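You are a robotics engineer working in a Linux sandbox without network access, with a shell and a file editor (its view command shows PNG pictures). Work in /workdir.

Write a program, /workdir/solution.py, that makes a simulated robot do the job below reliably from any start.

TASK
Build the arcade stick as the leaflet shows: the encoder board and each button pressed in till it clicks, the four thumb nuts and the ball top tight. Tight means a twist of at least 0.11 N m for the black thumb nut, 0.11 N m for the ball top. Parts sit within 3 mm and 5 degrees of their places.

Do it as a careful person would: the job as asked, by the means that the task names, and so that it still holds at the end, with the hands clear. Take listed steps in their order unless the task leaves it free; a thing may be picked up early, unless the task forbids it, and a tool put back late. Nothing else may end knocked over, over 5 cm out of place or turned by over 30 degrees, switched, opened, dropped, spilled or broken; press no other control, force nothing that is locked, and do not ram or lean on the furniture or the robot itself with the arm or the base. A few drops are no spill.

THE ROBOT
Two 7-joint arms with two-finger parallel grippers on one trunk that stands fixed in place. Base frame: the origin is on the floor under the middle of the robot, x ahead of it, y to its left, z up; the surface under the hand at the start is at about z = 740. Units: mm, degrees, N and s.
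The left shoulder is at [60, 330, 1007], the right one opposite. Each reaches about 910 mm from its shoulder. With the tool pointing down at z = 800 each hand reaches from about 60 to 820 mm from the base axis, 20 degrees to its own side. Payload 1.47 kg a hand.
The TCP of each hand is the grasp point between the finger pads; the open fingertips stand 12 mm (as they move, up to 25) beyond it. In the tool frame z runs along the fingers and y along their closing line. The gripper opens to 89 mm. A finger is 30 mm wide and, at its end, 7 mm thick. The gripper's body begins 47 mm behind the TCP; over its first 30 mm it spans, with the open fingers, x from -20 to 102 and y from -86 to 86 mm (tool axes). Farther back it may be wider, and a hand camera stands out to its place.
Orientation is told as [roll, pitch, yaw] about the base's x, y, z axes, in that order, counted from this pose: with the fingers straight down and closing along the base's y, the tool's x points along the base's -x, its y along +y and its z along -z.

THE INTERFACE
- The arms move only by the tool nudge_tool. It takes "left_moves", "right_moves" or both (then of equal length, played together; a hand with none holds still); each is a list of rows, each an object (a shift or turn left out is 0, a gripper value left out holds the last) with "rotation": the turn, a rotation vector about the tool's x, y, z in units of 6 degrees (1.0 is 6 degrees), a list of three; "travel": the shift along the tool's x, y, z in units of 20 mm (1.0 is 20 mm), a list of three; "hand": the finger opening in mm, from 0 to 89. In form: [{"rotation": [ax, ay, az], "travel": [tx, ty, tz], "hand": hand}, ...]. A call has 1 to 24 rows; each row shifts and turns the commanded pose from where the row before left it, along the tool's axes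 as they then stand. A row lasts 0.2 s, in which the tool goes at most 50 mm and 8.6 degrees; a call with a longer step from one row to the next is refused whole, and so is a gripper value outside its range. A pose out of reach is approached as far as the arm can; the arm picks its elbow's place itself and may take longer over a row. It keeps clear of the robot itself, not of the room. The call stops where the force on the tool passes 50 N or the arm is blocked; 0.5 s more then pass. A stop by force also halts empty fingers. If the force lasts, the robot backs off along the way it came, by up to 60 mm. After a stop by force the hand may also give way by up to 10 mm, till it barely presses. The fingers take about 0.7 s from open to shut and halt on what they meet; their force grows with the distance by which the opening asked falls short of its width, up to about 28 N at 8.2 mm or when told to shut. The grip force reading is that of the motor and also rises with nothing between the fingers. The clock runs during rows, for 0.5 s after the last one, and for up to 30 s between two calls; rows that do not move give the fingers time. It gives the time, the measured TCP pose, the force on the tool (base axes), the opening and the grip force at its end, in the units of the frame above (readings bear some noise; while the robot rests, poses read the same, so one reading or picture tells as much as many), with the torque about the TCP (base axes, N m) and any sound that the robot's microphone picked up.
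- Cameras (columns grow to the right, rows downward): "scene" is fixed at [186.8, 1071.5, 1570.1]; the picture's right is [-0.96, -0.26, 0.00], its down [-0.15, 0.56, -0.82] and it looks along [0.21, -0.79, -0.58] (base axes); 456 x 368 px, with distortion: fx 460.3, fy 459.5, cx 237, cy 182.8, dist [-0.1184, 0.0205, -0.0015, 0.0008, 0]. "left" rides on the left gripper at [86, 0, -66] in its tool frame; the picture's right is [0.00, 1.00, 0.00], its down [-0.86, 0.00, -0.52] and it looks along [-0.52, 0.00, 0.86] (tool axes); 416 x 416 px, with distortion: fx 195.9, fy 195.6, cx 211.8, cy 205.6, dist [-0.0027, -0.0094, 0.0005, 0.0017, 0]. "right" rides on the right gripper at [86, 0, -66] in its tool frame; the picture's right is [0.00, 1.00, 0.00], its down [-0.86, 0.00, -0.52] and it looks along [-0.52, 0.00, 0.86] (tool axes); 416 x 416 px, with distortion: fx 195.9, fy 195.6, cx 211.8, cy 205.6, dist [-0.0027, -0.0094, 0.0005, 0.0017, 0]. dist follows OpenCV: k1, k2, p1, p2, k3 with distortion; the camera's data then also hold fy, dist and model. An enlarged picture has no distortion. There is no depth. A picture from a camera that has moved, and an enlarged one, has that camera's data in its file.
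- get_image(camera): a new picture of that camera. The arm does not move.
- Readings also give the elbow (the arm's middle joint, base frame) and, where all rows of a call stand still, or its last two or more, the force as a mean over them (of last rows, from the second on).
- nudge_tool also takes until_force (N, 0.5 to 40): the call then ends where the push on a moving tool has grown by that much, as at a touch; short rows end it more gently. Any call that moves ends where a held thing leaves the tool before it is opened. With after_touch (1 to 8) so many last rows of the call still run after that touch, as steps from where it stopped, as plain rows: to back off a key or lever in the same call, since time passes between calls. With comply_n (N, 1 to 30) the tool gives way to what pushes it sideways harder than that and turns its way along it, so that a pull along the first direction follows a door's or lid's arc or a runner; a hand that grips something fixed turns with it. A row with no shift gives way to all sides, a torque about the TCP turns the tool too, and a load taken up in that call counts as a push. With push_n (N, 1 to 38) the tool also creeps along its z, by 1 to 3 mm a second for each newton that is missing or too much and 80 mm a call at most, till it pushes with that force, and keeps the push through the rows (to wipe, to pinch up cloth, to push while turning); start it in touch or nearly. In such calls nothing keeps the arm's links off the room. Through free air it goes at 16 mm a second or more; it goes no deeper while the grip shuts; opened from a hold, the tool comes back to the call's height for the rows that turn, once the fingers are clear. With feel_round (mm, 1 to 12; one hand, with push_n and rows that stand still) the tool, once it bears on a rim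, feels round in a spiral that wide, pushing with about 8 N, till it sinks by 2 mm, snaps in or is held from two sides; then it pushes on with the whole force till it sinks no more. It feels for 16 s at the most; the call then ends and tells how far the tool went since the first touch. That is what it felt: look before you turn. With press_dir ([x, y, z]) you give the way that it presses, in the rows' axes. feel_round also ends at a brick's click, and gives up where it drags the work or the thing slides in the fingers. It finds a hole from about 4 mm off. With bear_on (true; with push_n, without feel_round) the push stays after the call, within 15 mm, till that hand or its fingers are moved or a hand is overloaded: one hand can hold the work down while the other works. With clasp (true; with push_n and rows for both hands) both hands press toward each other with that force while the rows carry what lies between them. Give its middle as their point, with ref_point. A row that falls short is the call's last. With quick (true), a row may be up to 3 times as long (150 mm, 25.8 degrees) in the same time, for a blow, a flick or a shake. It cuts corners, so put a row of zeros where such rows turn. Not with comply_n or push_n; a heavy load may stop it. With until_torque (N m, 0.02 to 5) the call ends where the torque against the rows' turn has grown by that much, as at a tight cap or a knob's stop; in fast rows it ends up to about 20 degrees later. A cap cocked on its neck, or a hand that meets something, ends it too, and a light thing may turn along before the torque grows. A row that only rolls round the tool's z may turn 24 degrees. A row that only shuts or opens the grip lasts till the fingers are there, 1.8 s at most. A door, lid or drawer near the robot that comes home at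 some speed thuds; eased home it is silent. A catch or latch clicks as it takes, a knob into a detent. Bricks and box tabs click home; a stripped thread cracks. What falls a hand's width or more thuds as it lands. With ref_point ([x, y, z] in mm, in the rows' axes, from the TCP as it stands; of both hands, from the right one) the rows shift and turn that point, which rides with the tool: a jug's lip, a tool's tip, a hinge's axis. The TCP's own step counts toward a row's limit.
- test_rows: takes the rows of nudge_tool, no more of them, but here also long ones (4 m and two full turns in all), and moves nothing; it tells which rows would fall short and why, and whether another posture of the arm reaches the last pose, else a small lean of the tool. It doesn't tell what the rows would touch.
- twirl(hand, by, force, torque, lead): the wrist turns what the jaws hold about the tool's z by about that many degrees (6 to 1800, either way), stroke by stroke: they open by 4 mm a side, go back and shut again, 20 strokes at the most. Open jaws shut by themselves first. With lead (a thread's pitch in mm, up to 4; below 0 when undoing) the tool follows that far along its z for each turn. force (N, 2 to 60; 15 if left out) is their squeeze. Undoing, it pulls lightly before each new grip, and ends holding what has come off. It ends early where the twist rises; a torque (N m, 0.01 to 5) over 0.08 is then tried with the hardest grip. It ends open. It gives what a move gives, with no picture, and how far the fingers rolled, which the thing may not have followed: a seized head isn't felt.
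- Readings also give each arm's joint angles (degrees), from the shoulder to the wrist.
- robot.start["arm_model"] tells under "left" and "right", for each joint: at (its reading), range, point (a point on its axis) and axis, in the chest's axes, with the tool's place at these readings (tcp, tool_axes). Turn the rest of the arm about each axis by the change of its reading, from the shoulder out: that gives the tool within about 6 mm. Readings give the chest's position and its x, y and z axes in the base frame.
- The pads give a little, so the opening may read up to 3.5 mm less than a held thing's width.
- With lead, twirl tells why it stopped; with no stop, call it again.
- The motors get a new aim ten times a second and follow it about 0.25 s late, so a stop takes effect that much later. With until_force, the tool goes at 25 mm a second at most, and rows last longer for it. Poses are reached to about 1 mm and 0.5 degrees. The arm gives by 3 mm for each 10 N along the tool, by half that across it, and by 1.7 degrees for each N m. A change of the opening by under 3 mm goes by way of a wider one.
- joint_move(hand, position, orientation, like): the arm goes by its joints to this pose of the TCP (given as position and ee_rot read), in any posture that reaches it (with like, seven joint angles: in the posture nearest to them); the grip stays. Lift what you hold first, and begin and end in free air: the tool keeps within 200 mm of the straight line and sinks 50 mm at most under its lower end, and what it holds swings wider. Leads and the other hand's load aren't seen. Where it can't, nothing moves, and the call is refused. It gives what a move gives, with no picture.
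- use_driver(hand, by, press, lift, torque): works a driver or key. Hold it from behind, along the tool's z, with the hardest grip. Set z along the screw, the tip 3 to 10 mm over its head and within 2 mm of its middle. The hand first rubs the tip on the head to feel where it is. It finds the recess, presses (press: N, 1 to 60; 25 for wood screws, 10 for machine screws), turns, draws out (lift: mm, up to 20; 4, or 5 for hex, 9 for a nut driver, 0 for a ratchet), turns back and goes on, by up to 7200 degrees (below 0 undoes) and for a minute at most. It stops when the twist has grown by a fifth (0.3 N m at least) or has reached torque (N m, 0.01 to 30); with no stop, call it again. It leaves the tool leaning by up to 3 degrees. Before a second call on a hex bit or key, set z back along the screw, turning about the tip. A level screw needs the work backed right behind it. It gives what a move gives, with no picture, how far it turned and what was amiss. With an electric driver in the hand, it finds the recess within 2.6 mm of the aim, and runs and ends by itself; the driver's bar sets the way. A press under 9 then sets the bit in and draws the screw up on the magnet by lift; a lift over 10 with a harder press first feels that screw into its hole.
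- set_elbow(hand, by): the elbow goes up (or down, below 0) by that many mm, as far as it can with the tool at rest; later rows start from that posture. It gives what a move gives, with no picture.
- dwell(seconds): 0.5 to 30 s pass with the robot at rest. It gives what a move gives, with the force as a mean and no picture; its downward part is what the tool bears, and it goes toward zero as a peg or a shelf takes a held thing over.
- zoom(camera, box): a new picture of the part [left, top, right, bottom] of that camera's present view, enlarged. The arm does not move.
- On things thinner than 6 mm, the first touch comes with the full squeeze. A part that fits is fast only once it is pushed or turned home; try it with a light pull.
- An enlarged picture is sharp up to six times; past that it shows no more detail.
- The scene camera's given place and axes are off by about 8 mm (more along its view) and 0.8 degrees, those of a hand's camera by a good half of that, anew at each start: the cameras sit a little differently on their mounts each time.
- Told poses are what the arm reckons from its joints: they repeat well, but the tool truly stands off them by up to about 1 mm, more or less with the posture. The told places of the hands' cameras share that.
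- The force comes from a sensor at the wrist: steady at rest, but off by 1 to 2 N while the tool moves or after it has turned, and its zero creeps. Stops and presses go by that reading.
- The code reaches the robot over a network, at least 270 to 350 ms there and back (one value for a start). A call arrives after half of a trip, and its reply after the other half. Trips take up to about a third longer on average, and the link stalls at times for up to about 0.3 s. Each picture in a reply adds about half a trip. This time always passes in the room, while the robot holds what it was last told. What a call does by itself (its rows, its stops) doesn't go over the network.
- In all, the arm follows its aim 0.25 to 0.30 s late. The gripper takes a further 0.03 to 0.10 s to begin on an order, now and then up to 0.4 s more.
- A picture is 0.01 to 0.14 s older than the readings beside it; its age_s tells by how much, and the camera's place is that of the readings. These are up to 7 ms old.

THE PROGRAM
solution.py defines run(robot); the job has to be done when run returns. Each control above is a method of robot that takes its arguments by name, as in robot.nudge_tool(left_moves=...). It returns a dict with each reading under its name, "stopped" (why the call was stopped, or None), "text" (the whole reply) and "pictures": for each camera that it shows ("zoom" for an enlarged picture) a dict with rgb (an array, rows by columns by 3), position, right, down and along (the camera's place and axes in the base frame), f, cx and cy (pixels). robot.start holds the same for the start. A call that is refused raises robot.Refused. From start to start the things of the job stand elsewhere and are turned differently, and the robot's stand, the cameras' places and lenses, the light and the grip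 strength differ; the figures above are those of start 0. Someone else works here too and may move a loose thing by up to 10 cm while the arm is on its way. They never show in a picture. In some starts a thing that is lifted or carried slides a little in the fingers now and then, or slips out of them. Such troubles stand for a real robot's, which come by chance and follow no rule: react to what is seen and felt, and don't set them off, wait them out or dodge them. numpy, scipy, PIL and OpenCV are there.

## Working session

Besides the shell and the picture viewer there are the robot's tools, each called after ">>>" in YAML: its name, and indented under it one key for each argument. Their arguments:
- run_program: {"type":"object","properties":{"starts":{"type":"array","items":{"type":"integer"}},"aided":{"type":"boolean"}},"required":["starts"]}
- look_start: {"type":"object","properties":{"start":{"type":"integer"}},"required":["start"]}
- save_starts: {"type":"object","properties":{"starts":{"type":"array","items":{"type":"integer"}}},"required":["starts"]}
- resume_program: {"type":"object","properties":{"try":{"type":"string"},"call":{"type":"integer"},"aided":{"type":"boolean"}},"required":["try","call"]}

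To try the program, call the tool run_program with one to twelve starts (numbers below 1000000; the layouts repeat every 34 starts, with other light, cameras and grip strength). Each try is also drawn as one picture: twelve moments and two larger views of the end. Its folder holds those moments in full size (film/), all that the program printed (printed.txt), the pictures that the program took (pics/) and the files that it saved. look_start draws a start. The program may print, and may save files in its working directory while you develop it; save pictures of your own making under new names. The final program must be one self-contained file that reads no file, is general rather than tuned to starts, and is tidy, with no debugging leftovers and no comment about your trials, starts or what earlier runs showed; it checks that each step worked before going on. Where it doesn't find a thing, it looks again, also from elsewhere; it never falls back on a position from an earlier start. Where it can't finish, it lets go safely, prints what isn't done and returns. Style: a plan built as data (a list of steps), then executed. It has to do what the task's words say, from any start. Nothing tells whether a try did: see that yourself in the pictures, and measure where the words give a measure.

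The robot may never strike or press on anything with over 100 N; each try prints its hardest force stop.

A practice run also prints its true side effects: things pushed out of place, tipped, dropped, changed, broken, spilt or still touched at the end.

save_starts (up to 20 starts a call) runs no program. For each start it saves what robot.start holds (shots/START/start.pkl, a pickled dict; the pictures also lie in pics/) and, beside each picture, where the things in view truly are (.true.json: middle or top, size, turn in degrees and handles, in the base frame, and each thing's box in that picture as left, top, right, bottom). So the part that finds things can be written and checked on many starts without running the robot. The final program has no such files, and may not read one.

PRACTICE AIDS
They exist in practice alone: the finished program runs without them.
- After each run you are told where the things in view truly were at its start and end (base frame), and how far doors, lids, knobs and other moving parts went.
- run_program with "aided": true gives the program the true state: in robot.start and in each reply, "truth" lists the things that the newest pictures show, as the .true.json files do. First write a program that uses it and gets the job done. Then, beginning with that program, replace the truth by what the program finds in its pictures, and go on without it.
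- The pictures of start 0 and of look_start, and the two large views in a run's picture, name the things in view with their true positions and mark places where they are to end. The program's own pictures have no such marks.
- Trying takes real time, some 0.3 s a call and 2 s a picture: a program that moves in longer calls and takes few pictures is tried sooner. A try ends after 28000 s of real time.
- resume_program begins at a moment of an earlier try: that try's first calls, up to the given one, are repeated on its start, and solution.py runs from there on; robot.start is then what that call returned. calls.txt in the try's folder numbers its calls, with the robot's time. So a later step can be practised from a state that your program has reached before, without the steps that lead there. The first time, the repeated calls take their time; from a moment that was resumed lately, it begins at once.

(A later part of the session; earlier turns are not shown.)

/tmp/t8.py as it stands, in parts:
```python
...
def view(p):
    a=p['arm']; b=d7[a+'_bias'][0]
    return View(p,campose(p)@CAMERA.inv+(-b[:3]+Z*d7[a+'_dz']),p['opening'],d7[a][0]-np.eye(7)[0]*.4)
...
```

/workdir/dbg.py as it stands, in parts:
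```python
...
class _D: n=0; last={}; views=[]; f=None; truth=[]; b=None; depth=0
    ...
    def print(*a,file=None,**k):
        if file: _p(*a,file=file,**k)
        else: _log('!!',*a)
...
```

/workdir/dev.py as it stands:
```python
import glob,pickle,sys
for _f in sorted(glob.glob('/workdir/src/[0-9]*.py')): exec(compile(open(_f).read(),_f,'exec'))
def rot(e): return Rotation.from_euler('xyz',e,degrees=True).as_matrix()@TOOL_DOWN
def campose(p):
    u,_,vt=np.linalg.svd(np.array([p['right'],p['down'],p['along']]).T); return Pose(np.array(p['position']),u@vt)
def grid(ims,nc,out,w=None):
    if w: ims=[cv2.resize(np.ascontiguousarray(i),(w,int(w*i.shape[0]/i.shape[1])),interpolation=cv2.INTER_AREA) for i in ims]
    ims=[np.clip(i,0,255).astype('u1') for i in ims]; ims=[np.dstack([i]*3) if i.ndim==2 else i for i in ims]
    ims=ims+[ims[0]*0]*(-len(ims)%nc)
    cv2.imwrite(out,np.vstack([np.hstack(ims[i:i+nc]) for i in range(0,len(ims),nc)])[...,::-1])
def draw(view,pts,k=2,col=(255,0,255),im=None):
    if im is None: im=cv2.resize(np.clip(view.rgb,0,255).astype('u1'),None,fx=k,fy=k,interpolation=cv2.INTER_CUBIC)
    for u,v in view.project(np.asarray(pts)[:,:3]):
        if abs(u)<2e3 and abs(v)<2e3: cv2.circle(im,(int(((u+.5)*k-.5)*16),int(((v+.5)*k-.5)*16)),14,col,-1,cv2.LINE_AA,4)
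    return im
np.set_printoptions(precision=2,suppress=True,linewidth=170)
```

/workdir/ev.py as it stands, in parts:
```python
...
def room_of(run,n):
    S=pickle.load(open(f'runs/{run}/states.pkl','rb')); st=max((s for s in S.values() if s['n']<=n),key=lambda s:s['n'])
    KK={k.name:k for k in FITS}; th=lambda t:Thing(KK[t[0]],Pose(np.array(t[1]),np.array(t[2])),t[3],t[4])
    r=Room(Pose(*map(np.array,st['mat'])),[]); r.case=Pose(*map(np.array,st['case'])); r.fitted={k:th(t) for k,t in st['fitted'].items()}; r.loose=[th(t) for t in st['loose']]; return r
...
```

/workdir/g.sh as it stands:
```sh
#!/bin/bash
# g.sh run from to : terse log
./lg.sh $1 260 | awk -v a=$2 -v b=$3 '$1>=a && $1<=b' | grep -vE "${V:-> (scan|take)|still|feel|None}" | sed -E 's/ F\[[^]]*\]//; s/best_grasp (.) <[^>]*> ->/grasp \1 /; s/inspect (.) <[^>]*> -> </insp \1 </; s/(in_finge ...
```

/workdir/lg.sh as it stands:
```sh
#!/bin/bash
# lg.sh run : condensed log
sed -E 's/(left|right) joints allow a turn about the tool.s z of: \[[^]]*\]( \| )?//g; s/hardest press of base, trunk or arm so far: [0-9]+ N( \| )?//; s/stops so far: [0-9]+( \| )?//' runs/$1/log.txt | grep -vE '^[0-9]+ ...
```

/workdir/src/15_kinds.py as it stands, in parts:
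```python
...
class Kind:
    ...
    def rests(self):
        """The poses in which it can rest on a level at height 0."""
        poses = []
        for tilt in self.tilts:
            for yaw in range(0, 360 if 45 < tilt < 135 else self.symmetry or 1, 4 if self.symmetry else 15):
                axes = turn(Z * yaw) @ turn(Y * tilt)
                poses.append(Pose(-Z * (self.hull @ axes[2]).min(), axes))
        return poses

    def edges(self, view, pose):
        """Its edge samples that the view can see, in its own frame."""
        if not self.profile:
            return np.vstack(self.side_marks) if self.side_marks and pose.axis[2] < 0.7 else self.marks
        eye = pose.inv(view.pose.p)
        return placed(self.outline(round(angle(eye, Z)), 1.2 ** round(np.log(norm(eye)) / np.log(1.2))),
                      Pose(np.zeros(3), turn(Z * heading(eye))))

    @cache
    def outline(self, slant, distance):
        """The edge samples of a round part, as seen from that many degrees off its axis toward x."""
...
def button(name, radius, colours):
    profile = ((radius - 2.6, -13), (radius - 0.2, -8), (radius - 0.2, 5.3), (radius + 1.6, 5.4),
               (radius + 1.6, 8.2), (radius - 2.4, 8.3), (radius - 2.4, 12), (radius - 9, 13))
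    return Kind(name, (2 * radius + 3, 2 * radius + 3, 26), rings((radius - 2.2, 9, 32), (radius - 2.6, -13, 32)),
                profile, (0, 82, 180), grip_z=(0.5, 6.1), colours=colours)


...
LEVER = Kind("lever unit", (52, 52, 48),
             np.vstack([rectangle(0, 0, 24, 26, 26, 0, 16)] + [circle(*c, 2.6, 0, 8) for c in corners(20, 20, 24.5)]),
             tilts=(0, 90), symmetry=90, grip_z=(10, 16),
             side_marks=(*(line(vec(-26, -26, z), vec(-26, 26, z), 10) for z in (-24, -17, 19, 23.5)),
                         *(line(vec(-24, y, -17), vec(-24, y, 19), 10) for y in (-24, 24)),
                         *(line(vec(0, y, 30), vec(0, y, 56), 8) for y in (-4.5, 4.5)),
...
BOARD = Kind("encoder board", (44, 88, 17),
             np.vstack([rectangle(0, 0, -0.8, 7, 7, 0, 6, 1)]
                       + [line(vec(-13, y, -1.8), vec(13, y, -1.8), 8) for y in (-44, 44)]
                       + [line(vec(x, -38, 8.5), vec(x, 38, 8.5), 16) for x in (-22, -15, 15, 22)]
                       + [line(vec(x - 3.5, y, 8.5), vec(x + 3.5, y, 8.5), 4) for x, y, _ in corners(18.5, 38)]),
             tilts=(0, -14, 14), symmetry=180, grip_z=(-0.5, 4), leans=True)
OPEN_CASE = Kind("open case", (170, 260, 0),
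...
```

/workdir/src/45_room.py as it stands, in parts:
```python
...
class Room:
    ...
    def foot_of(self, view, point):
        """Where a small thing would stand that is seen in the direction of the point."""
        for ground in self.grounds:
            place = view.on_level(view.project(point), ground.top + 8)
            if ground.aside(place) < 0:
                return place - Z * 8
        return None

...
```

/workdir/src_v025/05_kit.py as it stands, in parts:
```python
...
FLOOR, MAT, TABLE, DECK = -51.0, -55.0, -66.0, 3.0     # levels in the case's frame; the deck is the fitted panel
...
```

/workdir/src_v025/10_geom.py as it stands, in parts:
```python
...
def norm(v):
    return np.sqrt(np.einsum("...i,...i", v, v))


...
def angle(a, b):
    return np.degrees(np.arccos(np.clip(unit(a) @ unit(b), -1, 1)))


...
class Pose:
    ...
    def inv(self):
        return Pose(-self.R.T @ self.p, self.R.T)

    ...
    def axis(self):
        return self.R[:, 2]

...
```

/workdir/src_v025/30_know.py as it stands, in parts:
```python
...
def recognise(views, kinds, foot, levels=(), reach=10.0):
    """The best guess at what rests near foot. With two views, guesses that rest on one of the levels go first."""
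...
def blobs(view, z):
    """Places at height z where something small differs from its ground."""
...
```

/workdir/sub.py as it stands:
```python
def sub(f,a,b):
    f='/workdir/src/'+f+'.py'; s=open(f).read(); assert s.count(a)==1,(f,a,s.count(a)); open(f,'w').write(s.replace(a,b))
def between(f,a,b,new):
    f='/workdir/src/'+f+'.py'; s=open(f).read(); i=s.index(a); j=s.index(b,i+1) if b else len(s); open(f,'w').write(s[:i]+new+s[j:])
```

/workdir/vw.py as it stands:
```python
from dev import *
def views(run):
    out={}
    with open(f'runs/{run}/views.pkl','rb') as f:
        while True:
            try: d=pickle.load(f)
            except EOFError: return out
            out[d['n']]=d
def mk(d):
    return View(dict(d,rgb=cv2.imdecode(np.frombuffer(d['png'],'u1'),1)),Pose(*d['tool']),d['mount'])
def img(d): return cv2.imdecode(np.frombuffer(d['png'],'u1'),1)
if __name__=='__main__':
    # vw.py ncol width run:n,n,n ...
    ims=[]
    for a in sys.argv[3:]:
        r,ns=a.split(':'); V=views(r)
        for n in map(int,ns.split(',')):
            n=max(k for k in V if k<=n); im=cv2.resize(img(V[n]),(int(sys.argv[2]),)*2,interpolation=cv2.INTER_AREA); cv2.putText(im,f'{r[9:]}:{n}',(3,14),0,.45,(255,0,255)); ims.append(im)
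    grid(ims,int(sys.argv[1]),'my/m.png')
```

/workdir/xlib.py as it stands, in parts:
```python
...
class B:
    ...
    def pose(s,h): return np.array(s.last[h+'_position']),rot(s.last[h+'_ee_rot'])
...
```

```bash
cd /workdir && W=170 V='> scan|None' ./g.sh 025_start9 425 480 | grep -v 'move \[' ; W=170 V='> scan|None' ./g.sh 025_start9 425 480 | grep  'move \[' | tail -3; python3 vw.py 3 380 025_start9:432,595,597; cat x_drop.py
```

```text
428 1039s sight [433.2 55.7 869.4]y-0.0t0 -> < button [435.1 57.1 867.7] t2 0.56> TRUE[panel [1.1 0.1 -0.3] t2] 
432 1044s sight [431.3 54.3 831.1]y0.1t2 -> < button [433.2 54.9 829. ] t0 0.57> TRUE[panel [0.2 0.9 0. ] t0] 
446 1073s feel L [383.3 150.7 830.2]y89.7t0 -> 2.85 at [0.4 0.1 2.9]
446 1073s probe L [383.3 150.7 808.9] 13 3 -> -0.15 
451 1085s feel L [483.2 -44.3 830.2]y89.7t0 -> 2.85 at [-0.3 -1.1 2.9]
451 1085s probe L [483.2 -44.3 808.9] 13 3 -> -0.15 
455 1090s > move_case [433.3 55.4 805.9]y0.2t0
455 1090s ===== thumb nut at (-73, 118) cpu 366
459 1095s insp L <black thumb [383.9 -121.6 757.9] t0 0.72> TRUE[nut [-0.1 0.4 -0.1] t0] 
459 1095s grasp L G([383.9 -121.6 780.1]y89.9t0 c0.1 gap4.1 o27) 
461 1102s feel L [383.9 -121.6 800.1]y89.9t0 -> -0.06 at [-0.2 0.5 -0.1]
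462 1102s still (v462) [0.8 0.3 0. ] 0.69
464 1106s feel L [383.9 -121.6 780.1]y89.9t0 -> 0.24 at [0.2 -0.9 0.2]
464 1106s > take L <black thumb [383.9 -121.6 757.9] t0 1.00> 15.80
466 1109s > carry L [360.5 173.1 861.6]y150.1t0
467 1115s !! TESTDROP thumb nut
468 1118s !! thumb nut at (-73, 118): the thumb nut has slipped out of the fingers
468 1118s > recover 
468 1118s !! at [322. 195. 844.]
473 1123s > move_case [433. 55. 805.9]y0.2t0
479 1138s insp L <gray thumb [564.9 47. 757.9] t0 0.64> TRUE[nut [-0.1 1. -0.1] t0] 
479 1138s grasp L G([560.3 51.6 785.6]y-45.0t10 c13.4 gap1.4 o27) 
479 1138s grasp R G([560.3 51.6 785.6]y-45.0t10 c12.9 gap1.4 o27) 

434 1047s move [431.3 55.1 823.4]y0.1t2 -3.00 2 -> True 
435 1051s move [431.3 55.1 814.9]y0.1t2 -3.00 0.70 -> True 
436 1054s move [431.3 55.1 815.4]y0.1t2 7.00 1 -> True 

# practice only: lets go of parts in mid-carry to exercise the recovery
_rng=np.random.default_rng(); _left={BOARD:1,LEVER:2,NUT:3,LARGE:4,SMALL:2,SLEEVE:2,WASHER:1,BALL:2}
class _S: due=None
_carry,_play,_sj=Handler.carry,Arm.play,Arm.set_joints
def _c(s,arm,pose):
    k=arm.held.kind; d=norm((pose.p-arm.aim.p)[:2])
    _S.due=_rng.uniform(0,d+40) if _left[k] and d>80 and _rng.random()<(.45 if k is LARGE else .8) else None
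    try: return _carry(s,arm,pose)
    finally: _S.due=None
def _p2(a,rows,aim=None,**o):
    if a.held and _S.due is not None:
        for i,r in enumerate(rows):
            _S.due-=20*norm(vec(*r.get('travel',[0])))
            if _S.due<0 and i<18:
                _S.due=None; _left[a.held.kind]-=1; _log('!! TESTDROP',a.held.kind.name)
                rows=rows[:i]+[q|{'hand':min(89,a.opening+14)} for q in (rows[i:]+[{}]*3)[:3]]+[{},{'hand':0}]; aim=None; break
    return _play(a,rows,aim,**o)
def _j(a,pose,joints):
    _sj(a,pose,joints)
    if a.held and _rng.random()<.025: _log('!! TESTDROP high',a.held.kind.name,a.pose.p.round()); a.play([{'hand':a.opening+25},{},{},{'hand':0}])
Handler.carry,Arm.play,Arm.set_joints=_c,_p2,_j
def _lg(b,step): _log('!! at',b.arms[0].pose.p.round() if not b.arms[0].parked else b.arms[1].pose.p.round())
for _s in PLAN:
    if _s.kind in (NUT,BALL): _s.actions=(Builder.insert,Builder.let_go)
_rc=Handler.recover
def _r(s): _lg(s,0); _rc(s)
Handler.recover=_r
_pf0=perform
def perform(b,s): return _pf0(b,s) or s.kind not in (PANEL,) and s is not PLAN[0]
```

View /workdir/my/m.png

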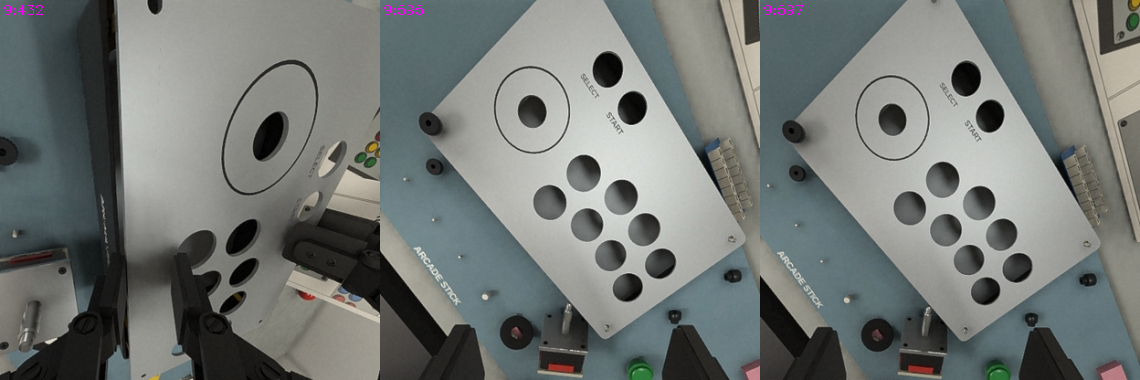

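```bash
cd /workdir && W=150 V='> scan|None' ./g.sh 025_start12 315 345; W=150 V='> scan|None|feel' ./g.sh 025_start12 1175 1190;  W=150 V='> scan|None|feel|REFUSED' ./g.sh 025_start17 1345 1430
```

```text
318 656s insp L <black thumb [487.3 218.3 757.9] t0 0.71> TRUE[nut [-18.7 12.3 -1.1] t90] TRUE[nut [-0.7 0.3 -0.1] t0] 
318 656s grasp L G([487.3 218.3 780.1]y-105.2t0 c0.4 gap4.1 o27) 
321 666s feel L [487.3 218.3 800.1]y-105.2t0 -> -0.26 at [0.3 -0.1 -0.3]
322 666s still (v322) [0.5 0.2 0. ] 0.78
325 671s feel L [487.3 218.3 780.1]y-105.2t0 -> 11.14 at [0.7 -0.3 11.1]
325 671s !! thumb nut at (-73, -118): the fingers met something beside the thumb nut
325 671s > recover 
325 671s !! at [488. 218. 791.]
330 680s > move_case [483.3 54.5 805.9]y0.3t0
336 692s insp L <black thumb [487. 218.1 757.9] t0 0.67> TRUE[nut [-18. 12.1 -1.1] t90] TRUE[nut [-1. 0.1 -0.1] t0] 
336 692s grasp L G([487. 218.1 780.1]y-105.0t0 c5.4 gap4.1 o27) 
336 692s grasp R G([487. 218.1 780.1]y-105.0t0 c5.3 gap4.1 o27) 
339 704s feel L [487. 218.1 800.1]y-105.0t0 -> 0.24 at [-0.5 -0.3 0.2]
340 704s still (v340) [0.5 0.4 0. ] 0.77
343 709s feel L [487. 218.1 780.1]y-105.0t0 -> 11.34 at [-0.4 0.3 11.3]
343 709s !! thumb nut at (-73, -118): the fingers met something beside the thumb nut
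343 709s > recover 
343 709s !! at [487. 218. 791.]

1177 2364s insp R <black shaft [460.9 -185.4 757.9] t90 0.65> TRUE[sleeve [-0.1 -0.4 -0.1] t90] 
1177 2364s grasp R G([460.7 -167.5 778.5]y-89.4t0 c2.4 gap2.5 o25) 
1181 2374s still (v1181) [1.1 0.2 0. ] 0.77
1183 2379s > take R <black shaft [460.9 -185.4 757.9] t90 1.00> 14
1185 2382s > hand_over R
1185 2382s > carry R [463.6 -178.1 817.6]y90.0t0
1186 2388s nudge_tool right hand out of reach, approached as far as the arm can: row 22 (row 22: joint 7 at its end (1 is at the shoulder); short by 1
1186 2388s ELBOW nudge_tool [np.float64(319.91146832829526), np.float64(87.02690284552705)]
1187 2389s nudge_tool right hand out of reach, approached as far as the arm can: row 1 (row 1: joint 7 at its end (1 is at the shoulder); short by 0.0
1187 2389s ELBOW nudge_tool [np.float64(319.91146832829526), np.float64(88.02690284552705)]

1345 2784s > take L <black shaft [322.1 -199.4 758.1] t90 1.00> 14
1347 2788s > hand_over L
1347 2788s > carry L [414.3 -94.2 817.7]y-90.0t0
1347 2788s !! TESTDROP shaft sleeve
1348 2792s !! shaft sleeve at (-4, 78): the shaft sleeve has slipped out of the fingers
1348 2792s > recover 
1348 2792s !! at [414. -94. 818.]
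1353 2798s > move_case [433.9 104.1 806.1]y0.4t0
1359 2807s insp L <black shaft [377. -147.1 758.1] t90 0.64> TRUE[sleeve [-0. -1.1 0.1] t90] 
1359 2807s grasp L G([379.9 -129.4 778.8]y-99.3t0 c2.6 gap2.5 o25) 
1362 2814s still (v1362) [0.2 -0.8 0. ] 0.73
1364 2819s > take L <black shaft [377. -147.1 758.1] t90 1.00> 14
1366 2823s > hand_over L
1366 2823s > carry L [414.3 -92.2 816.5]y-90.0t0
1370 2828s in_fingers v1370 <black shaft [414.9 -110.3 946.5] t97 0.72> TRUE[sleeve [0.9 -1.3 0.5] t90] 
1370 2828s !! shaft sleeve at (-4, 78): the shaft sleeve has slid in the fingers
1370 2828s > recover 
1370 2828s !! at [414. -92. 966.]
1370 2828s > set_down L
1370 2828s > carry L [417.7 -70.5 809.4]y-120.0t0
1379 2846s > move_case [434. 104.4 806.1]y0.4t0
1383 2852s insp L <black shaft [410.2 -86.7 758.1] t90 0.67> TRUE[sleeve [0.2 -0.7 0.1] t90] 
1383 2852s grasp L G([418.3 -73. 778.8]y-120.3t0 c2.1 gap2.5 o25) 
1386 2860s still (v1386) [-0. -0.7 0. ] 0.77
1388 2865s > take L <black shaft [410.2 -86.7 758.1] t90 1.00> 14
1390 2869s > hand_over L
1390 2869s > carry L [414.3 -93.5 816.7]y-90.0t0
1394 2874s in_fingers v1394 <black shaft [414.9 -109.7 947. ] t84 0.71> TRUE[sleeve [-0.1 -0.7 -0. ] t90] 
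1394 2874s !! shaft sleeve at (-4, 78): the shaft sleeve has slid in the fingers
1394 2874s > recover 
1394 2874s !! at [414. -92. 966.]
1394 2874s > set_down L
1394 2874s > carry L [417.3 -71.7 809.4]y-120.0t0
1403 2892s > move_case [433.8 103.9 806.1]y0.5t0
1407 2898s insp L <black shaft [410.2 -85.6 758.1] t90 0.65> TRUE[sleeve [0.2 -0.6 0.1] t90] 
1407 2898s grasp L G([402.3 -99.4 778.8]y60.3t0 c2.8 gap2.5 o25) 
1411 2909s still (v1411) [-0.1 1.5 0. ] 0.83
1413 2914s > take L <black shaft [410.2 -85.6 758.1] t90 1.00> 14
1415 2918s > hand_over L
1415 2918s > carry L [414.3 -93.8 816.5]y-90.0t0
1417 2926s nudge_tool left hand out of reach, approached as far as the arm can: row 1 (row 1: joint 7 at its end (1 is at the shoulder); short by 17.0
1417 2926s !! shaft sleeve at (-4, 78): the left arm finds no clear way
1417 2926s > recover 
1417 2926s !! at [413. -92. 817.]
1417 2926s > set_down L
1417 2926s > carry L [395.2 -95. 808.6]y30.0t0
1418 2928s nudge_tool left hand out of reach, approached as far as the arm can: row 2 (row 2: joint 7 at its end (1 is at the shoulder); short by 2.0 
1419 2929s nudge_tool left hand out of reach, approached as far as the arm can: row 1 (row 1: joint 7 at its end (1 is at the shoulder); short by 2.0 
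1426 2947s !! shaft sleeve at (-4, 78): the left arm finds no clear way
1426 2947s > recover 
1426 2947s !! at [395. -95. 884.]
1427 2951s !! shaft sleeve at (-4, 78): the left arm finds no clear way
1427 2951s > recover 
1427 2951s !! at [395. -95. 884.]
1428 2957s !! shaft sleeve at (-4, 78): the left arm finds no clear way
1428 2957s ===== dust washer at (-4, 78) cpu 300
1428 2957s !! dust washer at (-4, 78): the left arm finds no clear way
1428 2957s > recover 
1428 2957s !! at [395. -95. 884.]
```

```bash
cd /workdir && ./lg.sh 025_start17 330 | awk '$1>=1415 && $1<=1440' | grep -v '!!' | head -30; W=150 V='> scan|None|REFUSED' ./g.sh 025_start9 2130 2170; ./lg.sh 025_start12 400 | awk '$1>=1186 && $1<=1192'
```

```text
1415 2918s > hand_over L
1415 2918s > carry L [414.3 -93.8 816.5]y-90.0t0
1417 2926s    nudge_tool left hand out of reach, approached as far as the arm can: row 1 (row 1: joint 7 at its end (1 is at the shoulder); short by 17.0 mm and 2.0 degrees) 
1417 2926s > recover 
1417 2926s > set_down L
1417 2926s > carry L [395.2 -95.  808.6]y30.0t0
1418 2928s    nudge_tool left hand out of reach, approached as far as the arm can: row 2 (row 2: joint 7 at its end (1 is at the shoulder); short by 2.0 mm and 7.0 degrees) 
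1419 2929s    nudge_tool left hand out of reach, approached as far as the arm can: row 1 (row 1: joint 7 at its end (1 is at the shoulder); short by 2.0 mm and 8.0 degrees) 
1422 2939s feel L [395.2 -95.  792.6]y30.0t0 -> 0.04  at [-0.1 -0.3  0. ] F[-0.1, -0.1, -0.2] j3=94
1424 2944s feel L [395.2 -95.  770.6]y30.0t0 -> 8.04  at [-0.3 -0.1  8. ] F[-0.4, 0.1, 0.2] j3=92
1426 2947s inspect L <black shaft [408.8 -87.  758.2] t90 1.00> -> None  
1426 2947s > scan -25.37 -192.06 290.00
1426 2947s > recover 
1427 2951s inspect L <gray small [478.6 527.2 752.9] t82 0.59> -> None  
1427 2951s inspect L <gray shaft [243.7 103.6 758.1] t90 0.46> -> None  
1427 2951s inspect L <gray small [536.  527.3 752.9] t82 0.57> -> None  
1427 2951s inspect L <gray small [323.4 526.2 752.9] t82 0.53> -> None  
1427 2951s inspect L <gray small [433.7 526.9 752.9] t82 0.51> -> None  
1427 2951s inspect L <gray small [388.7 526.9 752.9] t82 0.49> -> None  
1427 2951s inspect L <black shaft [419.2 -18.7 758.1] t90 0.37> -> None  
1427 2951s > recover 
1428 2957s ===== fit the dust washer at (-4, 78) cpu 300
1428 2957s inspect L < dust [460.   95.5 748.1] t0 0.75> -> None  
1428 2957s > scan 26.68 -9.78 290.00
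1428 2957s > recover 
1429 2962s inspect L < dust [285.6  -5.3 764.6] t0 0.87> -> None  
1429 2962s > scan -148.18 -109.79 290.00
1432 2968s > scan 0 -200 290
1438 2981s inspect L < dust [276.1   0.  748.1] t0 0.45> -> <black dust [286.1  -4.6 764.1] t0 0.79> TRUE[washer [0.1 0.4 0.1] t0] 
1438 2981s best_grasp L <black dust [286.1  -4.6 764.1] t0 1.00> -> G([286.1  -4.6 784.6]y60.0t0 c0.2 gap5.7 o53)  
2130 4333s feel L [297.7 -57.9 784.1]y124.6t12 -> 0.28 at [-0.5 -0. 0.4]
2130 4333s > take L <black dust [300.4 -66.4 761.8] t30 1.00> 42
2132 4337s > set_down L
2132 4337s > carry L [382.5 -151.9 797.4]y120.0t20
2134 4344s feel L [382.5 -151.9 781.4]y120.0t20 -> 0.16 at [-0.6 -0.5 0.2]
2136 4347s feel L [382.5 -151.9 759.4]y120.0t20 -> 19.36 at [-0.7 -0.2 19.4]
2142 4354s insp L <black dust [390.9 -168.6 751.9] t0 0.71> TRUE[washer [-0.1 0.4 -0.1] t0] 
2142 4354s grasp L G([390.9 -168.6 774.3]y105.0t0 c5.9 gap0.9 o53) 
2142 4354s grasp R G([390.9 -168.6 774.3]y-75.0t0 c6.2 gap0.9 o53) 
2144 4363s feel L [390.9 -168.6 782.3]y105.0t0 -> -0.66 at [0.6 0.2 -0.7]
2145 4363s still (v2145) [1. -0.3 0. ] 0.84
2147 4366s feel L [390.9 -168.6 774.3]y105.0t0 -> 0.14 at [-0.4 -0.2 0.1]
2147 4366s > take L <black dust [390.9 -168.6 751.9] t0 1.00> 42
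2148 4368s !! dust washer at (-4, 78): the fingers did not close on the dust washer
2148 4368s > recover 
2148 4368s !! at [391. -170. 777.]
2150 4370s nudge_tool stopped in row 3 (left hand): the held thing left the tool
2154 4376s > move_case [452.2 53. 805.9]y9.3t0
2160 4387s insp L <black dust [391. -168.7 751.9] t0 0.91> TRUE[washer [0. 1.3 -0.1] t0] 
2160 4387s grasp L G([391. -168.7 774.3]y60.0t0 c6.0 gap0.9 o53) 
2160 4387s grasp R G([391. -168.7 774.3]y150.0t0 c6.2 gap0.9 o53) 
2162 4397s feel L [391. -168.7 782.3]y60.0t0 -> 0.14 at [0.2 -0.3 0.1]
2163 4397s still (v2163) [0.3 -0.5 0. ] 0.88
2165 4400s feel L [391. -168.7 774.3]y60.0t0 -> 0.14 at [0.1 0.3 0.1]
2165 4400s > take L <black dust [391. -168.7 751.9] t0 1.00> 42
2167 4404s > carry L [435.4 129.8 885.8]y54.2t0
2167 4404s !! TESTDROP dust washer
2168 4409s !! dust washer at (-4, 78): the dust washer has slipped out of the fingers
2168 4409s > recover 
2168 4409s !! at [337. -12. 856.]

1186 2388s    nudge_tool right hand out of reach, approached as far as the arm can: row 22 (row 22: joint 7 at its end (1 is at the shoulder); short by 1.0 mm and 7.0 degrees) 
1186 2388s    ELBOW nudge_tool [np.float64(319.91146832829526), np.float64(87.02690284552705)]
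1187 2389s    nudge_tool right hand out of reach, approached as far as the arm can: row 1 (row 1: joint 7 at its end (1 is at the shoulder); short by 0.0 mm and 7.0 degrees) 
1187 2389s    ELBOW nudge_tool [np.float64(319.91146832829526), np.float64(88.02690284552705)]
```

```bash
cd /workdir && grep -n 'opening - width' src_v025/40_arm.py; W=130 V='> scan|None|REFUSED|move_case|recover|still|grasp R' ./g.sh 025_start9 2170 2275 | awk '!(/feel/ && /782\./)'
```

```text
205:        if abs(self.opening - width) > 3:
2179 4428s insp L <black dust [344.5 -56.1 751.9] t0 0.90> TRUE[washer [-0.5 0.9 -0.1] t0] 
2179 4428s grasp L G([346. -55.2 774.9]y30.0t10 c18.8 gap-0.8 o53) 
2183 4448s insp L <white lever [319.2 -110.5 774.9] t0 0.69> TRUE[unit [0.2 1.5 -22.1] t0] 
2183 4448s grasp L G([346. -55.2 774.9]y30.0t10 c20.1 gap-1.2 o53) 
2188 4479s feel L [346. -55.2 774.9]y30.0t10 -> 0.60 at [-0.2 -0.2 0.6]
2188 4479s > take L <black dust [344.5 -56.1 751.9] t0 1.00> 42
2189 4481s !! dust washer at (-4, 78): the fingers did not close on the dust washer
2189 4481s !! at [347. -56. 779.]
2191 4483s nudge_tool stopped in row 3 (left hand): the held thing left the tool
2201 4498s insp L <black dust [345.8 -54.3 751.9] t0 0.83> TRUE[washer [0.8 0.7 -0.1] t0] 
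2201 4498s grasp L G([351.6 -52.8 772.4]y15.0t0 c23.6 gap-1.6 o49) 
2205 4517s insp L <white lever [319.2 -111.6 774.9] t0 0.65> TRUE[unit [0.2 0.4 -22.1] t0] 
2205 4517s grasp L G([351.6 -52.8 773.3]y15.0t0 c20.6 gap-0.7 o49) 
2207 4543s feel L [351.6 -52.8 781.3]y15.0t0 -> 1.59 at [0.1 -0. 1.6]
2210 4546s feel L [351.6 -52.8 773.3]y15.0t0 -> 0.39 at [0.1 -0.3 0.4]
2210 4546s > take L <black dust [345.8 -54.3 751.9] t0 1.00> 42
2211 4548s !! dust washer at (-4, 78): the fingers did not close on the dust washer
2211 4548s !! at [352. -54. 777.]
2213 4550s nudge_tool stopped in row 3 (left hand): the held thing left the tool
2223 4567s insp L <black dust [345.9 -53.6 751.9] t0 0.90> TRUE[washer [-0.1 0.4 -0.1] t0] 
2223 4567s grasp L G([351.7 -52. 774.3]y15.0t0 c24.4 gap-0.1 o49) 
2227 4588s insp L <white lever [319.3 -111.3 774.9] t0 0.69> TRUE[unit [0.3 0.7 -22.1] t0] 
2227 4588s grasp L G([351.7 -52. 773.3]y15.0t0 c25.3 gap-0.7 o49) 
2229 4613s feel L [351.7 -52. 781.3]y15.0t0 -> 0.79 at [0.2 0.4 0.8]
2232 4616s feel L [351.7 -52. 773.3]y15.0t0 -> 0.59 at [-0.2 -0.1 0.6]
2232 4616s > take L <black dust [345.9 -53.6 751.9] t0 1.00> 42
2233 4618s !! dust washer at (-4, 78): the fingers did not close on the dust washer
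2233 4618s !! at [352. -53. 777.]
2235 4620s nudge_tool stopped in row 3 (left hand): the held thing left the tool
2245 4638s insp L <black dust [346.4 -54.4 751.9] t0 0.86> TRUE[washer [0.4 0.6 -0.1] t0] 
2245 4638s grasp L G([352.2 -52.9 773.3]y15.0t0 c30.3 gap-0.7 o49) 
2249 4659s insp L <white lever [319.1 -111.4 774.9] t0 0.64> TRUE[unit [0.1 0.6 -22.1] t0] 
2249 4659s grasp L G([352.2 -52.9 773.3]y15.0t0 c30.3 gap-0.7 o49) 
2251 4684s feel L [352.2 -52.9 781.3]y15.0t0 -> 1.19 at [-0. 0.4 1.2]
2254 4688s feel L [352.2 -52.9 773.3]y15.0t0 -> 0.69 at [0.2 -0.3 0.7]
2254 4688s > take L <black dust [346.4 -54.4 751.9] t0 1.00> 42
2255 4690s !! dust washer at (-4, 78): the fingers did not close on the dust washer
2255 4690s !! at [353. -54. 777.]
2257 4692s nudge_tool stopped in row 3 (left hand): the held thing left the tool
2267 4709s insp L <black dust [345.1 -51. 751.9] t0 0.82> TRUE[washer [0.1 0. -0.1] t0] 
2267 4709s grasp L G([350.9 -49.4 773.3]y15.0t0 c34.6 gap-0.7 o53) 
2271 4735s insp L <white lever [319.3 -111.4 774.9] t0 0.65> TRUE[unit [0.3 0.6 -22.1] t0] 
2271 4735s grasp L G([350.9 -49.4 773.3]y15.0t0 c34.6 gap-0.7 o53) 
2273 4761s feel L [350.9 -49.4 781.3]y15.0t0 -> 1.59 at [-0. -0.5 1.6]
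```

```bash
cd /workdir && for r in runs/02[45]_* runs/019_*; do awk -v r=${r#runs/} '/ feel /{f=$0} /> take .*dust/{t=$0; getline; ok=($0 ~ /did not close/)?"FAIL":"ok"; sub(/.*dust/,"",t); sub(/.*feel/,"",f); sub(/j3.*/,"",f); print r,ok,t,f}' $r/log.txt; done | grep -v ' 764\.' | grep -v ' 763\.9' | sed -E 's/  +/ /g' | cut -c1-150
```

```text
025_start14 ok [290.2 -20.1 762.8] t34 1.00> 42 L [293.3 -22.3 785.7]y90.1t34 -> 0.62 at [ 0. -0.4 0.5] F[-0.1, -0.2, 0.1] 
025_start14 ok [298.4 209. 756.7] t12 1.00> 42 R [298.5 209.3 777.2]y-176.9t2 -> -0.43 at [-0.4 -0.4 -0.4] F[0.2, 0.0, 0.1] 
025_start14 ok [ 296.4 -104.1 751.9] t0 1.00> 42 L [ 296.4 -104.1 774.3]y180.0t0 -> -0.41 at [ 0.2 0.8 -0.4] F[0.2, -0.2, -0.1] 
025_start4 ok [293.5 121.7 756.5] t13 1.00> 42 L [293.1 124. 778.8]y-160.3t6 -> 0.59 at [ 1.1 -0.7 0.7] F[0.0, 0.2, 0.2] 
025_start4 ok [297.4 -88.2 752.5] t0 1.00> 42 L [297.4 -88.2 774.9]y180.0t0 -> -0.56 at [-0.5 0.9 -0.6] F[0.1, 0.2, 0.0] 
025_start9 ok [294.9 -49. 765. ] t40 1.00> 42 R [288.8 -40.3 788. ]y2.7t25 -> -0.31 at [-0.2 -0.3 -0.2] F[0.1, -0.1, -0.1] 
025_start9 ok [300.4 -66.4 761.8] t30 1.00> 42 L [297.7 -57.9 784.1]y124.6t12 -> 0.28 at [-0.5 -0. 0.4] F[0.3, 0.0, 0.1] 
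025_start9 FAIL [ 390.9 -168.6 751.9] t0 1.00> 42 L [ 390.9 -168.6 774.3]y105.0t0 -> 0.14 at [-0.4 -0.2 0.1] F[0.0, -0.3, -0.1] 
025_start9 ok [ 391. -168.7 751.9] t0 1.00> 42 L [ 391. -168.7 774.3]y60.0t0 -> 0.14 at [0.1 0.3 0.1] F[-0.1, -0.1, 0.0] 
025_start9 FAIL [344.5 -56.1 751.9] t0 1.00> 42 L [346. -55.2 774.9]y30.0t10 -> 0.60 at [-0.2 -0.2 0.6] F[0.2, -0.2, 0.7] 
025_start9 FAIL [345.8 -54.3 751.9] t0 1.00> 42 L [351.6 -52.8 773.3]y15.0t0 -> 0.39 at [ 0.1 -0.3 0.4] F[-0.1, 0.0, 1.8] 
025_start9 FAIL [345.9 -53.6 751.9] t0 1.00> 42 L [351.7 -52. 773.3]y15.0t0 -> 0.59 at [-0.2 -0.1 0.6] F[0.2, 0.2, -0.3] 
025_start9 FAIL [346.4 -54.4 751.9] t0 1.00> 42 L [352.2 -52.9 773.3]y15.0t0 -> 0.69 at [ 0.2 -0.3 0.7] F[-0.1, 0.3, 2.4] 
025_start9 FAIL [345.1 -51. 751.9] t0 1.00> 42 L [350.9 -49.4 773.3]y15.0t0 -> -0.01 at [-0.3 0.5 -0. ] F[-0.1, 0.0, 0.6] 
019_start1 ok [335.6 -55.1 763.7] t0 1.00> 42 L [335.6 -55.1 784.2]y-180.0t0 -> -0.21 at [ 0.2 -0. -0.2] F[-0.3 0.3 -0.1] 
019_start28 FAIL [ 428.1 -215. 752.1] t0 1.00> 42 R [ 428.1 -215. 775.5]y-180.0t0 -> 0.69 at [0.3 0.1 0.7] F[-0.1 0. -0.1] 
```

```bash
cd /workdir && for s in 5 9 10 14; do echo "--- $s"; e=$(grep '=====.*lever' runs/025_start$s/log.txt | cut -d' ' -f1); W=125 V='> (scan|take|recover|move_case)|None|REFUSED|still|feel|!! at' ./g.sh 025_start$s 50 $e | awk '/TESTDROP/{p=1} p' | grep -E 'encoder|board|grasp' | sed -E 's/encoder board at \(0, -42\): //; s/^([0-9]+) [0-9]+s/\1/' | head -16; done
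```

```text
--- 5
67 !! TESTDROP encoder board
68 !! the encoder board has slipped out of the fingers
80 insp L <blue encoder [546.3 73.8 771.7] t22 0.51> TRUE[board [-0.7 -1.2 0.7] t21] 
80 grasp L G([541.6 82.1 795.4]y-86.2t22 c57.7 gap-6.9 o48) 
80 grasp R G([541.6 82.1 795.4]y-86.2t22 c57.7 gap-6.9 o48) 
84 !! the way to the encoder board is blocked
95 insp L <blue encoder [546.2 74. 770.4] t21 0.55> TRUE[board [-0.8 -1. -0.6] t21] 
95 grasp L G([541.6 82.9 796.3]y-86.7t21 c60.8 gap-6.6 o48) 
95 grasp R G([541.6 82.9 796.3]y-86.7t21 c60.7 gap-6.6 o48) 
99 !! the way to the encoder board is blocked
110 insp L <blue encoder [546.1 73.9 770.5] t21 0.51> TRUE[board [-0.9 -1.1 -0.5] t21] 
110 grasp L G([542.7 66.5 795. ]y93.4t13 c69.1 gap-7.3 o48) 
110 grasp R G([542.7 66.5 795. ]y-86.6t13 c68.9 gap-7.3 o48) 
114 !! the way to the encoder board is blocked
125 insp L <blue encoder [546.4 74.1 771. ] t21 0.55> TRUE[board [-0.6 -0.9 0. ] t21] 
125 grasp L G([541.8 83. 796.9]y-86.6t21 c65.7 gap-6.5 o48) 
--- 9
67 !! TESTDROP encoder board
68 !! the encoder board has slipped out of the fingers
79 insp L <blue encoder [583.2 -13.2 758.1] t48 0.61> TRUE[board [0.2 0.8 0.1] t46] 
79 !! the encoder board is out of reach
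87 insp R <blue encoder [583.7 -14.1 757.9] t46 0.73> TRUE[board [0.7 -0.1 -0.1] t46] 
87 grasp R G([596. -36.9 769.6]y90.4t56 c901.2 gap-38.5 o48) 
91 grasp R G([622.2 -195.3 772.8]y120.0t0 c0.0 gap9.4 o46) 
99 !! the ball top has slipped out of the fingers
110 insp R <blue encoder [586.2 -14.5 760.2] t18 0.35> TRUE[board [3.2 -0.5 2.2] t46] 
118 insp L <blue encoder [583.2 -13.2 757.9] t47 0.64> TRUE[board [0.2 0.8 -0.1] t46] 
118 grasp R G([594. -35.9 768. ]y90.2t56 c994.5 gap-40.7 o48) 
121 grasp R G([594. -35.9 768. ]y90.2t56 c994.3 gap-40.7 o48) 
121 !! there is no room for the fingers round the encoder board
134 insp L <blue encoder [583.5 -12.9 758. ] t45 0.62> TRUE[board [0.5 1.1 -0. ] t46] 
134 !! the encoder board is out of reach
142 insp R <blue encoder [584.3 -14.2 758.9] t46 0.58> TRUE[board [1.3 -0.2 0.9] t46] 
--- 10
67 !! TESTDROP encoder board
68 !! the encoder board has slipped out of the fingers
78 insp R <black encoder [596. -190.6 765.1] t34 0.35> TRUE[board [0. 0.4 -4.9] t54] 
191 insp R <black encoder [596.5 -190.9 770.8] t36 0.43> TRUE[board [0.5 0.1 0.8] t54] 
191 grasp R G([596.8 -207.3 793.2]y-178.3t36 c29.8 gap-3.9 o55) 
195 grasp R G([596.8 -207.3 793.2]y-178.3t36 c31.1 gap-4.1 o55) 
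199 !! the encoder board is no longer where it was seen
256 insp R <black encoder [595.8 -190.7 767.3] t35 0.34> TRUE[board [-0.2 0.3 -2.7] t54] 
262 insp R <black encoder [596.1 -190.7 769.2] t37 0.42> TRUE[board [0.1 0.3 -0.8] t54] 
262 grasp R G([596.8 -207.3 791.5]y-178.2t37 c37.8 gap-4.8 o55) 
266 grasp R G([596.8 -207.3 791.5]y-178.2t37 c37.7 gap-4.8 o55) 
273 !! the fingers met something beside the encoder board
282 insp R <black encoder [596.1 -190.5 765. ] t34 0.31> TRUE[board [0.1 0.5 -5. ] t54] 
336 insp R <black encoder [596.6 -190.5 771.1] t37 0.31> TRUE[board [0.6 0.5 1.1] t54] 
336 grasp R G([598.2 -207.1 793.2]y179.3t37 c39.7 gap-4.5 o55) 
340 grasp R G([598.2 -207.1 793.2]y179.3t37 c38.3 gap-4.3 o55) 
--- 14
84 !! TESTDROP encoder board
85 !! the encoder board has slipped out of the fingers
96 insp R <blue encoder [460.5 25.5 765.1] t16 0.53> TRUE[board [-0.5 -0.5 1.1] t16] 
96 grasp R G([468.3 25.6 791.8]y-88.7t16 c58.2 gap-7.0 o55) 
96 grasp L G([468.3 25.6 791.8]y91.3t16 c58.1 gap-7.0 o55) 
106 !! the fingers met something beside the encoder board
114 insp R <blue encoder [462.1 25.9 765.2] t17 0.54> TRUE[board [1.1 -0.1 1.2] t16] 
114 grasp R G([470.1 26.3 791.8]y-89.0t17 c53.5 gap-6.1 o55) 
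114 grasp L G([470.1 26.3 791.8]y91.0t17 c53.6 gap-6.1 o55) 
117 !! the way to the encoder board is blocked
125 insp R <blue encoder [461.9 25.9 765.3] t17 0.52> TRUE[board [0.9 -0.1 1.3] t16] 
125 grasp R G([469.8 26.3 791.9]y-89.0t17 c56.9 gap-5.9 o55) 
125 grasp L G([469.8 26.3 791.9]y91.0t17 c57.0 gap-5.9 o55) 
128 !! the way to the encoder board is blocked
136 insp R <blue encoder [461.7 25.8 765.5] t16 0.63> TRUE[board [0.7 -0.2 1.5] t16] 
136 grasp R G([469.6 26.2 792.2]y-89.0t16 c64.4 gap-6.2 o55) 
```

```bash
cd /workdir && python3 vw.py 4 300 025_start5:77 025_start9:77 025_start10:76 025_start14:94 025_start0:165 025_start1:104 025_start6:124 025_start9:264; for x in 0:150:175 1:90:112 6:110:135 9:250:275; do IFS=: read s a b <<< $x; W=125 V='> (take|recover|move_case)|REFUSED|still|feel|grasp' ./g.sh 025_start$s $a $b | sed -E 's/^([0-9]+) [0-9]+s/\1/'| head -9; done
```

```text
150 insp R <white lever [487.2 -108.2 774.9] t0 0.62> TRUE[unit [0.2 -0.2 -22.1] t0] 
158 > carry R [429.3 132.5 844.8]y-90.1t0
158 !! TESTDROP lever unit
159 !! lever unit at (-4, 78): the lever unit has slipped out of the fingers
159 !! at [447. 57. 873.]
164 > scan 13.67 1.96 290.00
166 > scan 0 0 290
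168 > scan 0 -200 290
170 > scan -170 0 290
90 insp R <white lever [527. -146. 774.9] t0 0.62> TRUE[unit [-0. 0. -22.1] t0] 
97 > carry R [478.8 133.5 844.6]y-90.0t0
97 !! TESTDROP lever unit
98 !! lever unit at (-4, 78): the lever unit has slipped out of the fingers
98 !! at [500. 9. 873.]
102 > scan 16.98 -46.01 290.00
104 > scan 0 0 290
106 > scan 0 -200 290
112 inspect R < lever [544.8 -43.1 763.9] t0 0.39> -> None 
117 > carry R [429.6 182.8 844.4]y-90.1t0
117 !! TESTDROP lever unit
118 !! lever unit at (-4, 78): the lever unit has slipped out of the fingers
118 !! at [452. 124. 873.]
123 > scan 18.54 18.67 290.00
126 > scan 0 0 290
132 inspect L < lever [427.8 176. 764. ] t0 0.33> -> None 
132 > scan 0 -200 290
134 > scan -170 0 290
250 insp L <white lever [323.1 -137.3 774.9] t0 0.54> TRUE[unit [0.1 0.7 -22.1] t0] 
257 > carry L [428.9 134. 844. ]y-90.1t0
257 !! TESTDROP lever unit
258 !! lever unit at (-4, 78): the lever unit has slipped out of the fingers
258 !! at [304. 55. 873.]
263 > scan -128.89 -0.19 290.00
269 inspect L < lever [419.1 126.4 763.9] t0 0.40> -> None 
269 > scan 0 0 290
271 > scan -170 0 290
```

View /workdir/my/m.png

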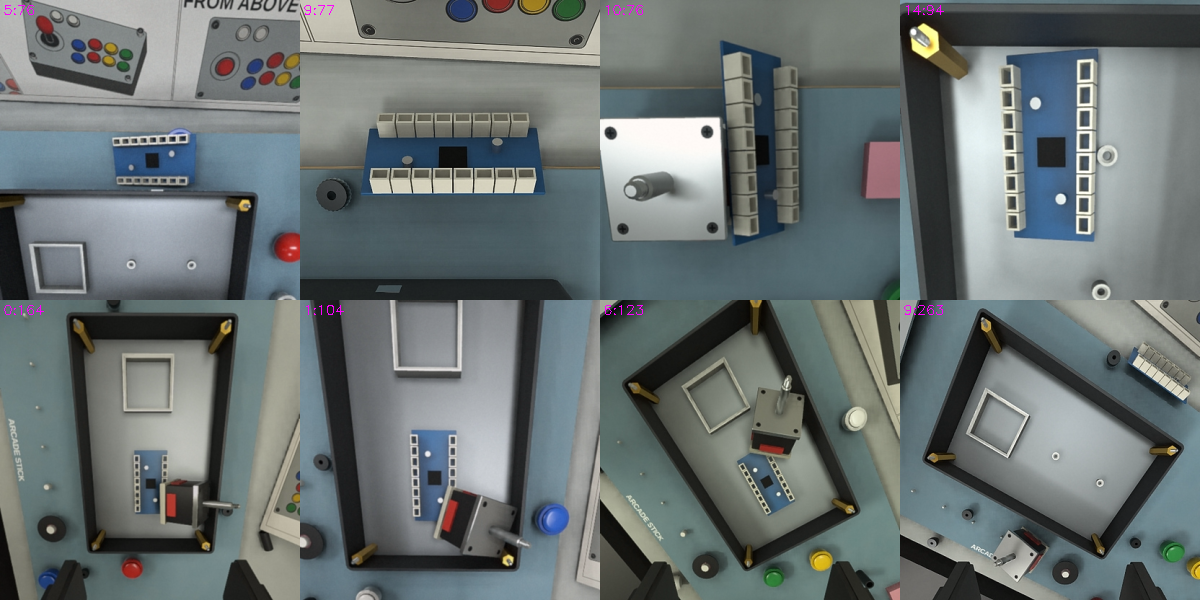

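```bash
cd /workdir && grep -hE 'take . <[a-z]+ (large|small) [^>]* t1[1-6][0-9] ' -A3 runs/025*/log.txt | sed -E 's/  +/ /g' | cut -c1-130 | head -24; echo; cat runs/025*/log.txt | grep -oE 'TRUE\[button[^]]*\] t[0-9]+' | grep -oE 't[0-9]+$' | sort | uniq -c | sort -rn | head -14 | tr '\n' ' '; cat runs/025*/log.txt | grep -oE 'TRUE\[nut[^]]*\] t[0-9]+' | grep -oE 't[0-9]+$' | sort | uniq -c | sort -rn | head -14 | tr '\n' ' '
```

```text
791 1667s > take R <blue large [266.9 -84.5 767. ] t145 1.00> 29.60
793 1670s > hand_over R
793 1670s > carry R [ 414.4 -135.4 796.1]y-180.0t0
802 1687s in_fingers v802 <blue large [ 414.9 -109.7 946.2] t90 1.00> -> <blue large [ 414.2 -110.4 945.9] t90 0.79> TRUE[button [

    121 t0      19 t1      15 t82       7 t90       4 t91       3 t89       3 t180       1 t146       1 t133      89 t0      30 t90      16 t180       7 t1       1 t54       1 t3       1 t2 
```

```bash
cd /workdir && export OMP_NUM_THREADS=1 OPENBLAS_NUM_THREADS=1 && cat > t.py <<'E'
from ev import *
import glob,collections
for run in sorted(glob.glob('runs/025_*')):
    run=run[5:]; V=views(run); seen={}
    for n,d in V.items():
        for t in d['truth'] or []:
            nm=t['name'].split()[-1]
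            if nm in('button','nut','sleeve') and min(abs(t['tilt']-x) for x in (0,54*(nm=='nut'),82,90,180))>6:
                seen.setdefault((t['name'],round(t['tilt']/6)*6,tuple(np.round(np.array(t['centre'])/8)*8)),[]).append(n)
    for k,ns in seen.items(): print(run[4:],k[0],k[1],[int(x) for x in k[2]],ns[0],ns[-1],len(ns))
E
python3 t.py
```

```text
start17 large button 144 [264, -80, 768] 779 789 5
start5 large button 132 [304, 24, 768] 709 815 38
```

```bash
cd /workdir && export OMP_NUM_THREADS=1 OPENBLAS_NUM_THREADS=1 && cat > e.py <<'E'
from sub import *
sub('15_kinds','360 if 45 < tilt < 135 else','360 if tilt % 180 else')
sub('15_kinds','''        if not self.profile:
            return np.vstack(self.side_marks) if self.side_marks and pose.axis[2] < 0.7 else self.marks
        eye = pose.inv(view.pose.p)
''','''        eye = pose.inv(view.pose.p)
        if self.side_marks and pose.axis[2] < 0.95 and angle(eye, -X) < 65:
            return np.vstack([*self.side_marks] + [self.marks] * bool(angle(eye, Z) < 60))
        if not self.profile:
            return self.marks
''')
sub('15_kinds','profile, (0, 82, 180)','profile, (0, 82, 137, 180)')
sub('15_kinds','tilts=(0, 90), symmetry=90','tilts=(0, 28, 58, 90), symmetry=90')
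sub('15_kinds','tilts=(0, -14, 14)','tilts=(0, 14, 46)')
E
python3 e.py; cat > t.py <<'E'
from ev import *
ims=[]
for run,n,kind in (('025_start0',164,LEVER),('025_start0',166,LEVER),('025_start1',102,LEVER),('025_start1',104,LEVER),('025_start6',123,LEVER),('025_start6',126,LEVER),('025_start9',263,LEVER),('025_start9',266,LEVER),('025_start10',74,BOARD),('025_start9',75,BOARD),('025_start14',92,BOARD),('025_start5',76,BOARD)):
    V=views(run); n=max(k for k in V if k<=n); d=V[n]; v=mk(d); room=room_of(run,n)
    T=[t for t in d['truth'] if t['name']==kind.name][0]
    feet=np.array([f for f in (room.foot_of(v,p) for p in blobs(v,room.mat.p[2]+MAT+8)) if f is not None])
    cl=[]
    for f in feet:
        if np.sum(norm(feet-f)<42)>2 and all(norm(f-c)>24 for c in cl): cl.append(f)
    t0=time.time(); th=sorted((recognise([v],[kind],f,reach=22) for f in cl),key=doubt)
    print(run[9:],n,f'f{v.f:.0f}',len(feet),len(cl),f'{time.time()-t0:.1f}s true',T['centre'],T['tilt'],[f"{t.pose(Z*22*(kind is LEVER)).round()} t{angle(t.pose.axis,Z):.0f} {t.score:.2f}" for t in th[:3]])
E
python3 t.py
```

```text
0 164 f312 87 42 40.3s true [497.0, -6.0, 801.0] 60 ['[497.  -7. 801.] t58 0.65', '[497.  -7. 801.] t58 0.64', '[489.  -6. 781.] t90 0.46']
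0 166 f345 60 29 30.8s true [497.0, -6.0, 801.0] 60 ['[497.  -7. 801.] t58 0.68', '[497.  -7. 801.] t58 0.64', '[428. 125. 801.] t0 0.52']
1 102 f288 88 43 42.2s true [536.0, -32.0, 808.0] 39 ['[483.  95. 781.] t90 0.41', '[479. 125. 801.] t0 0.41', '[662. -72. 786.] t58 0.40']
1 104 f344 61 22 23.9s true [536.0, -32.0, 808.0] 39 ['[536. -33. 808.] t28 0.45', '[595. -12. 804.] t28 0.37', '[543. -50. 801.] t0 0.37']
6 123 f301 86 42 40.8s true [479.0, 126.0, 808.0] 29 ['[480. 127. 808.] t28 0.65', '[480. 126. 808.] t28 0.62', '[427. 172. 808.] t28 0.39']
6 126 f342 49 20 18.0s true [479.0, 126.0, 808.0] 29 ['[479. 126. 808.] t28 0.70', '[479. 126. 808.] t28 0.62', '[432. 173. 808.] t28 0.46']
9 263 f303 86 35 30.4s true [293.0, 33.0, 803.0] 23 ['[293.  35. 804.] t28 0.59', '[430. 127. 801.] t0 0.46', '[430. 122. 808.] t28 0.45']
9 265 f341 44 15 13.8s true [293.0, 33.0, 803.0] 23 ['[292.  34. 804.] t28 0.53', '[417. 125. 801.] t0 0.48', '[295.  32. 804.] t28 0.43']
10 74 f344 49 19 12.0s true [596.0, -191.0, 770.0] 54 ['[ 596. -185.  773.] t45 0.53', '[679. -61. 767.] t47 0.38', '[525. -82. 775.] t50 0.36']
9 75 f341 69 37 23.4s true [583.0, -14.0, 758.0] 46 ['[583. -13. 756.] t46 0.78', '[609. -11. 762.] t24 0.50', '[522.  20. 771.] t50 0.47']
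14 92 f343 51 23 14.9s true [461.0, 26.0, 764.0] 16 ['[460.  26. 763.] t16 0.64', '[460.  25. 766.] t12 0.53', '[508. 110. 774.] t47 0.41']
5 76 f341 63 37 25.7s true [547.0, 75.0, 771.0] 21 ['[547.  74. 765.] t13 0.61', '[547.  74. 767.] t15 0.60', '[547.  74. 765.] t19 0.59']
```

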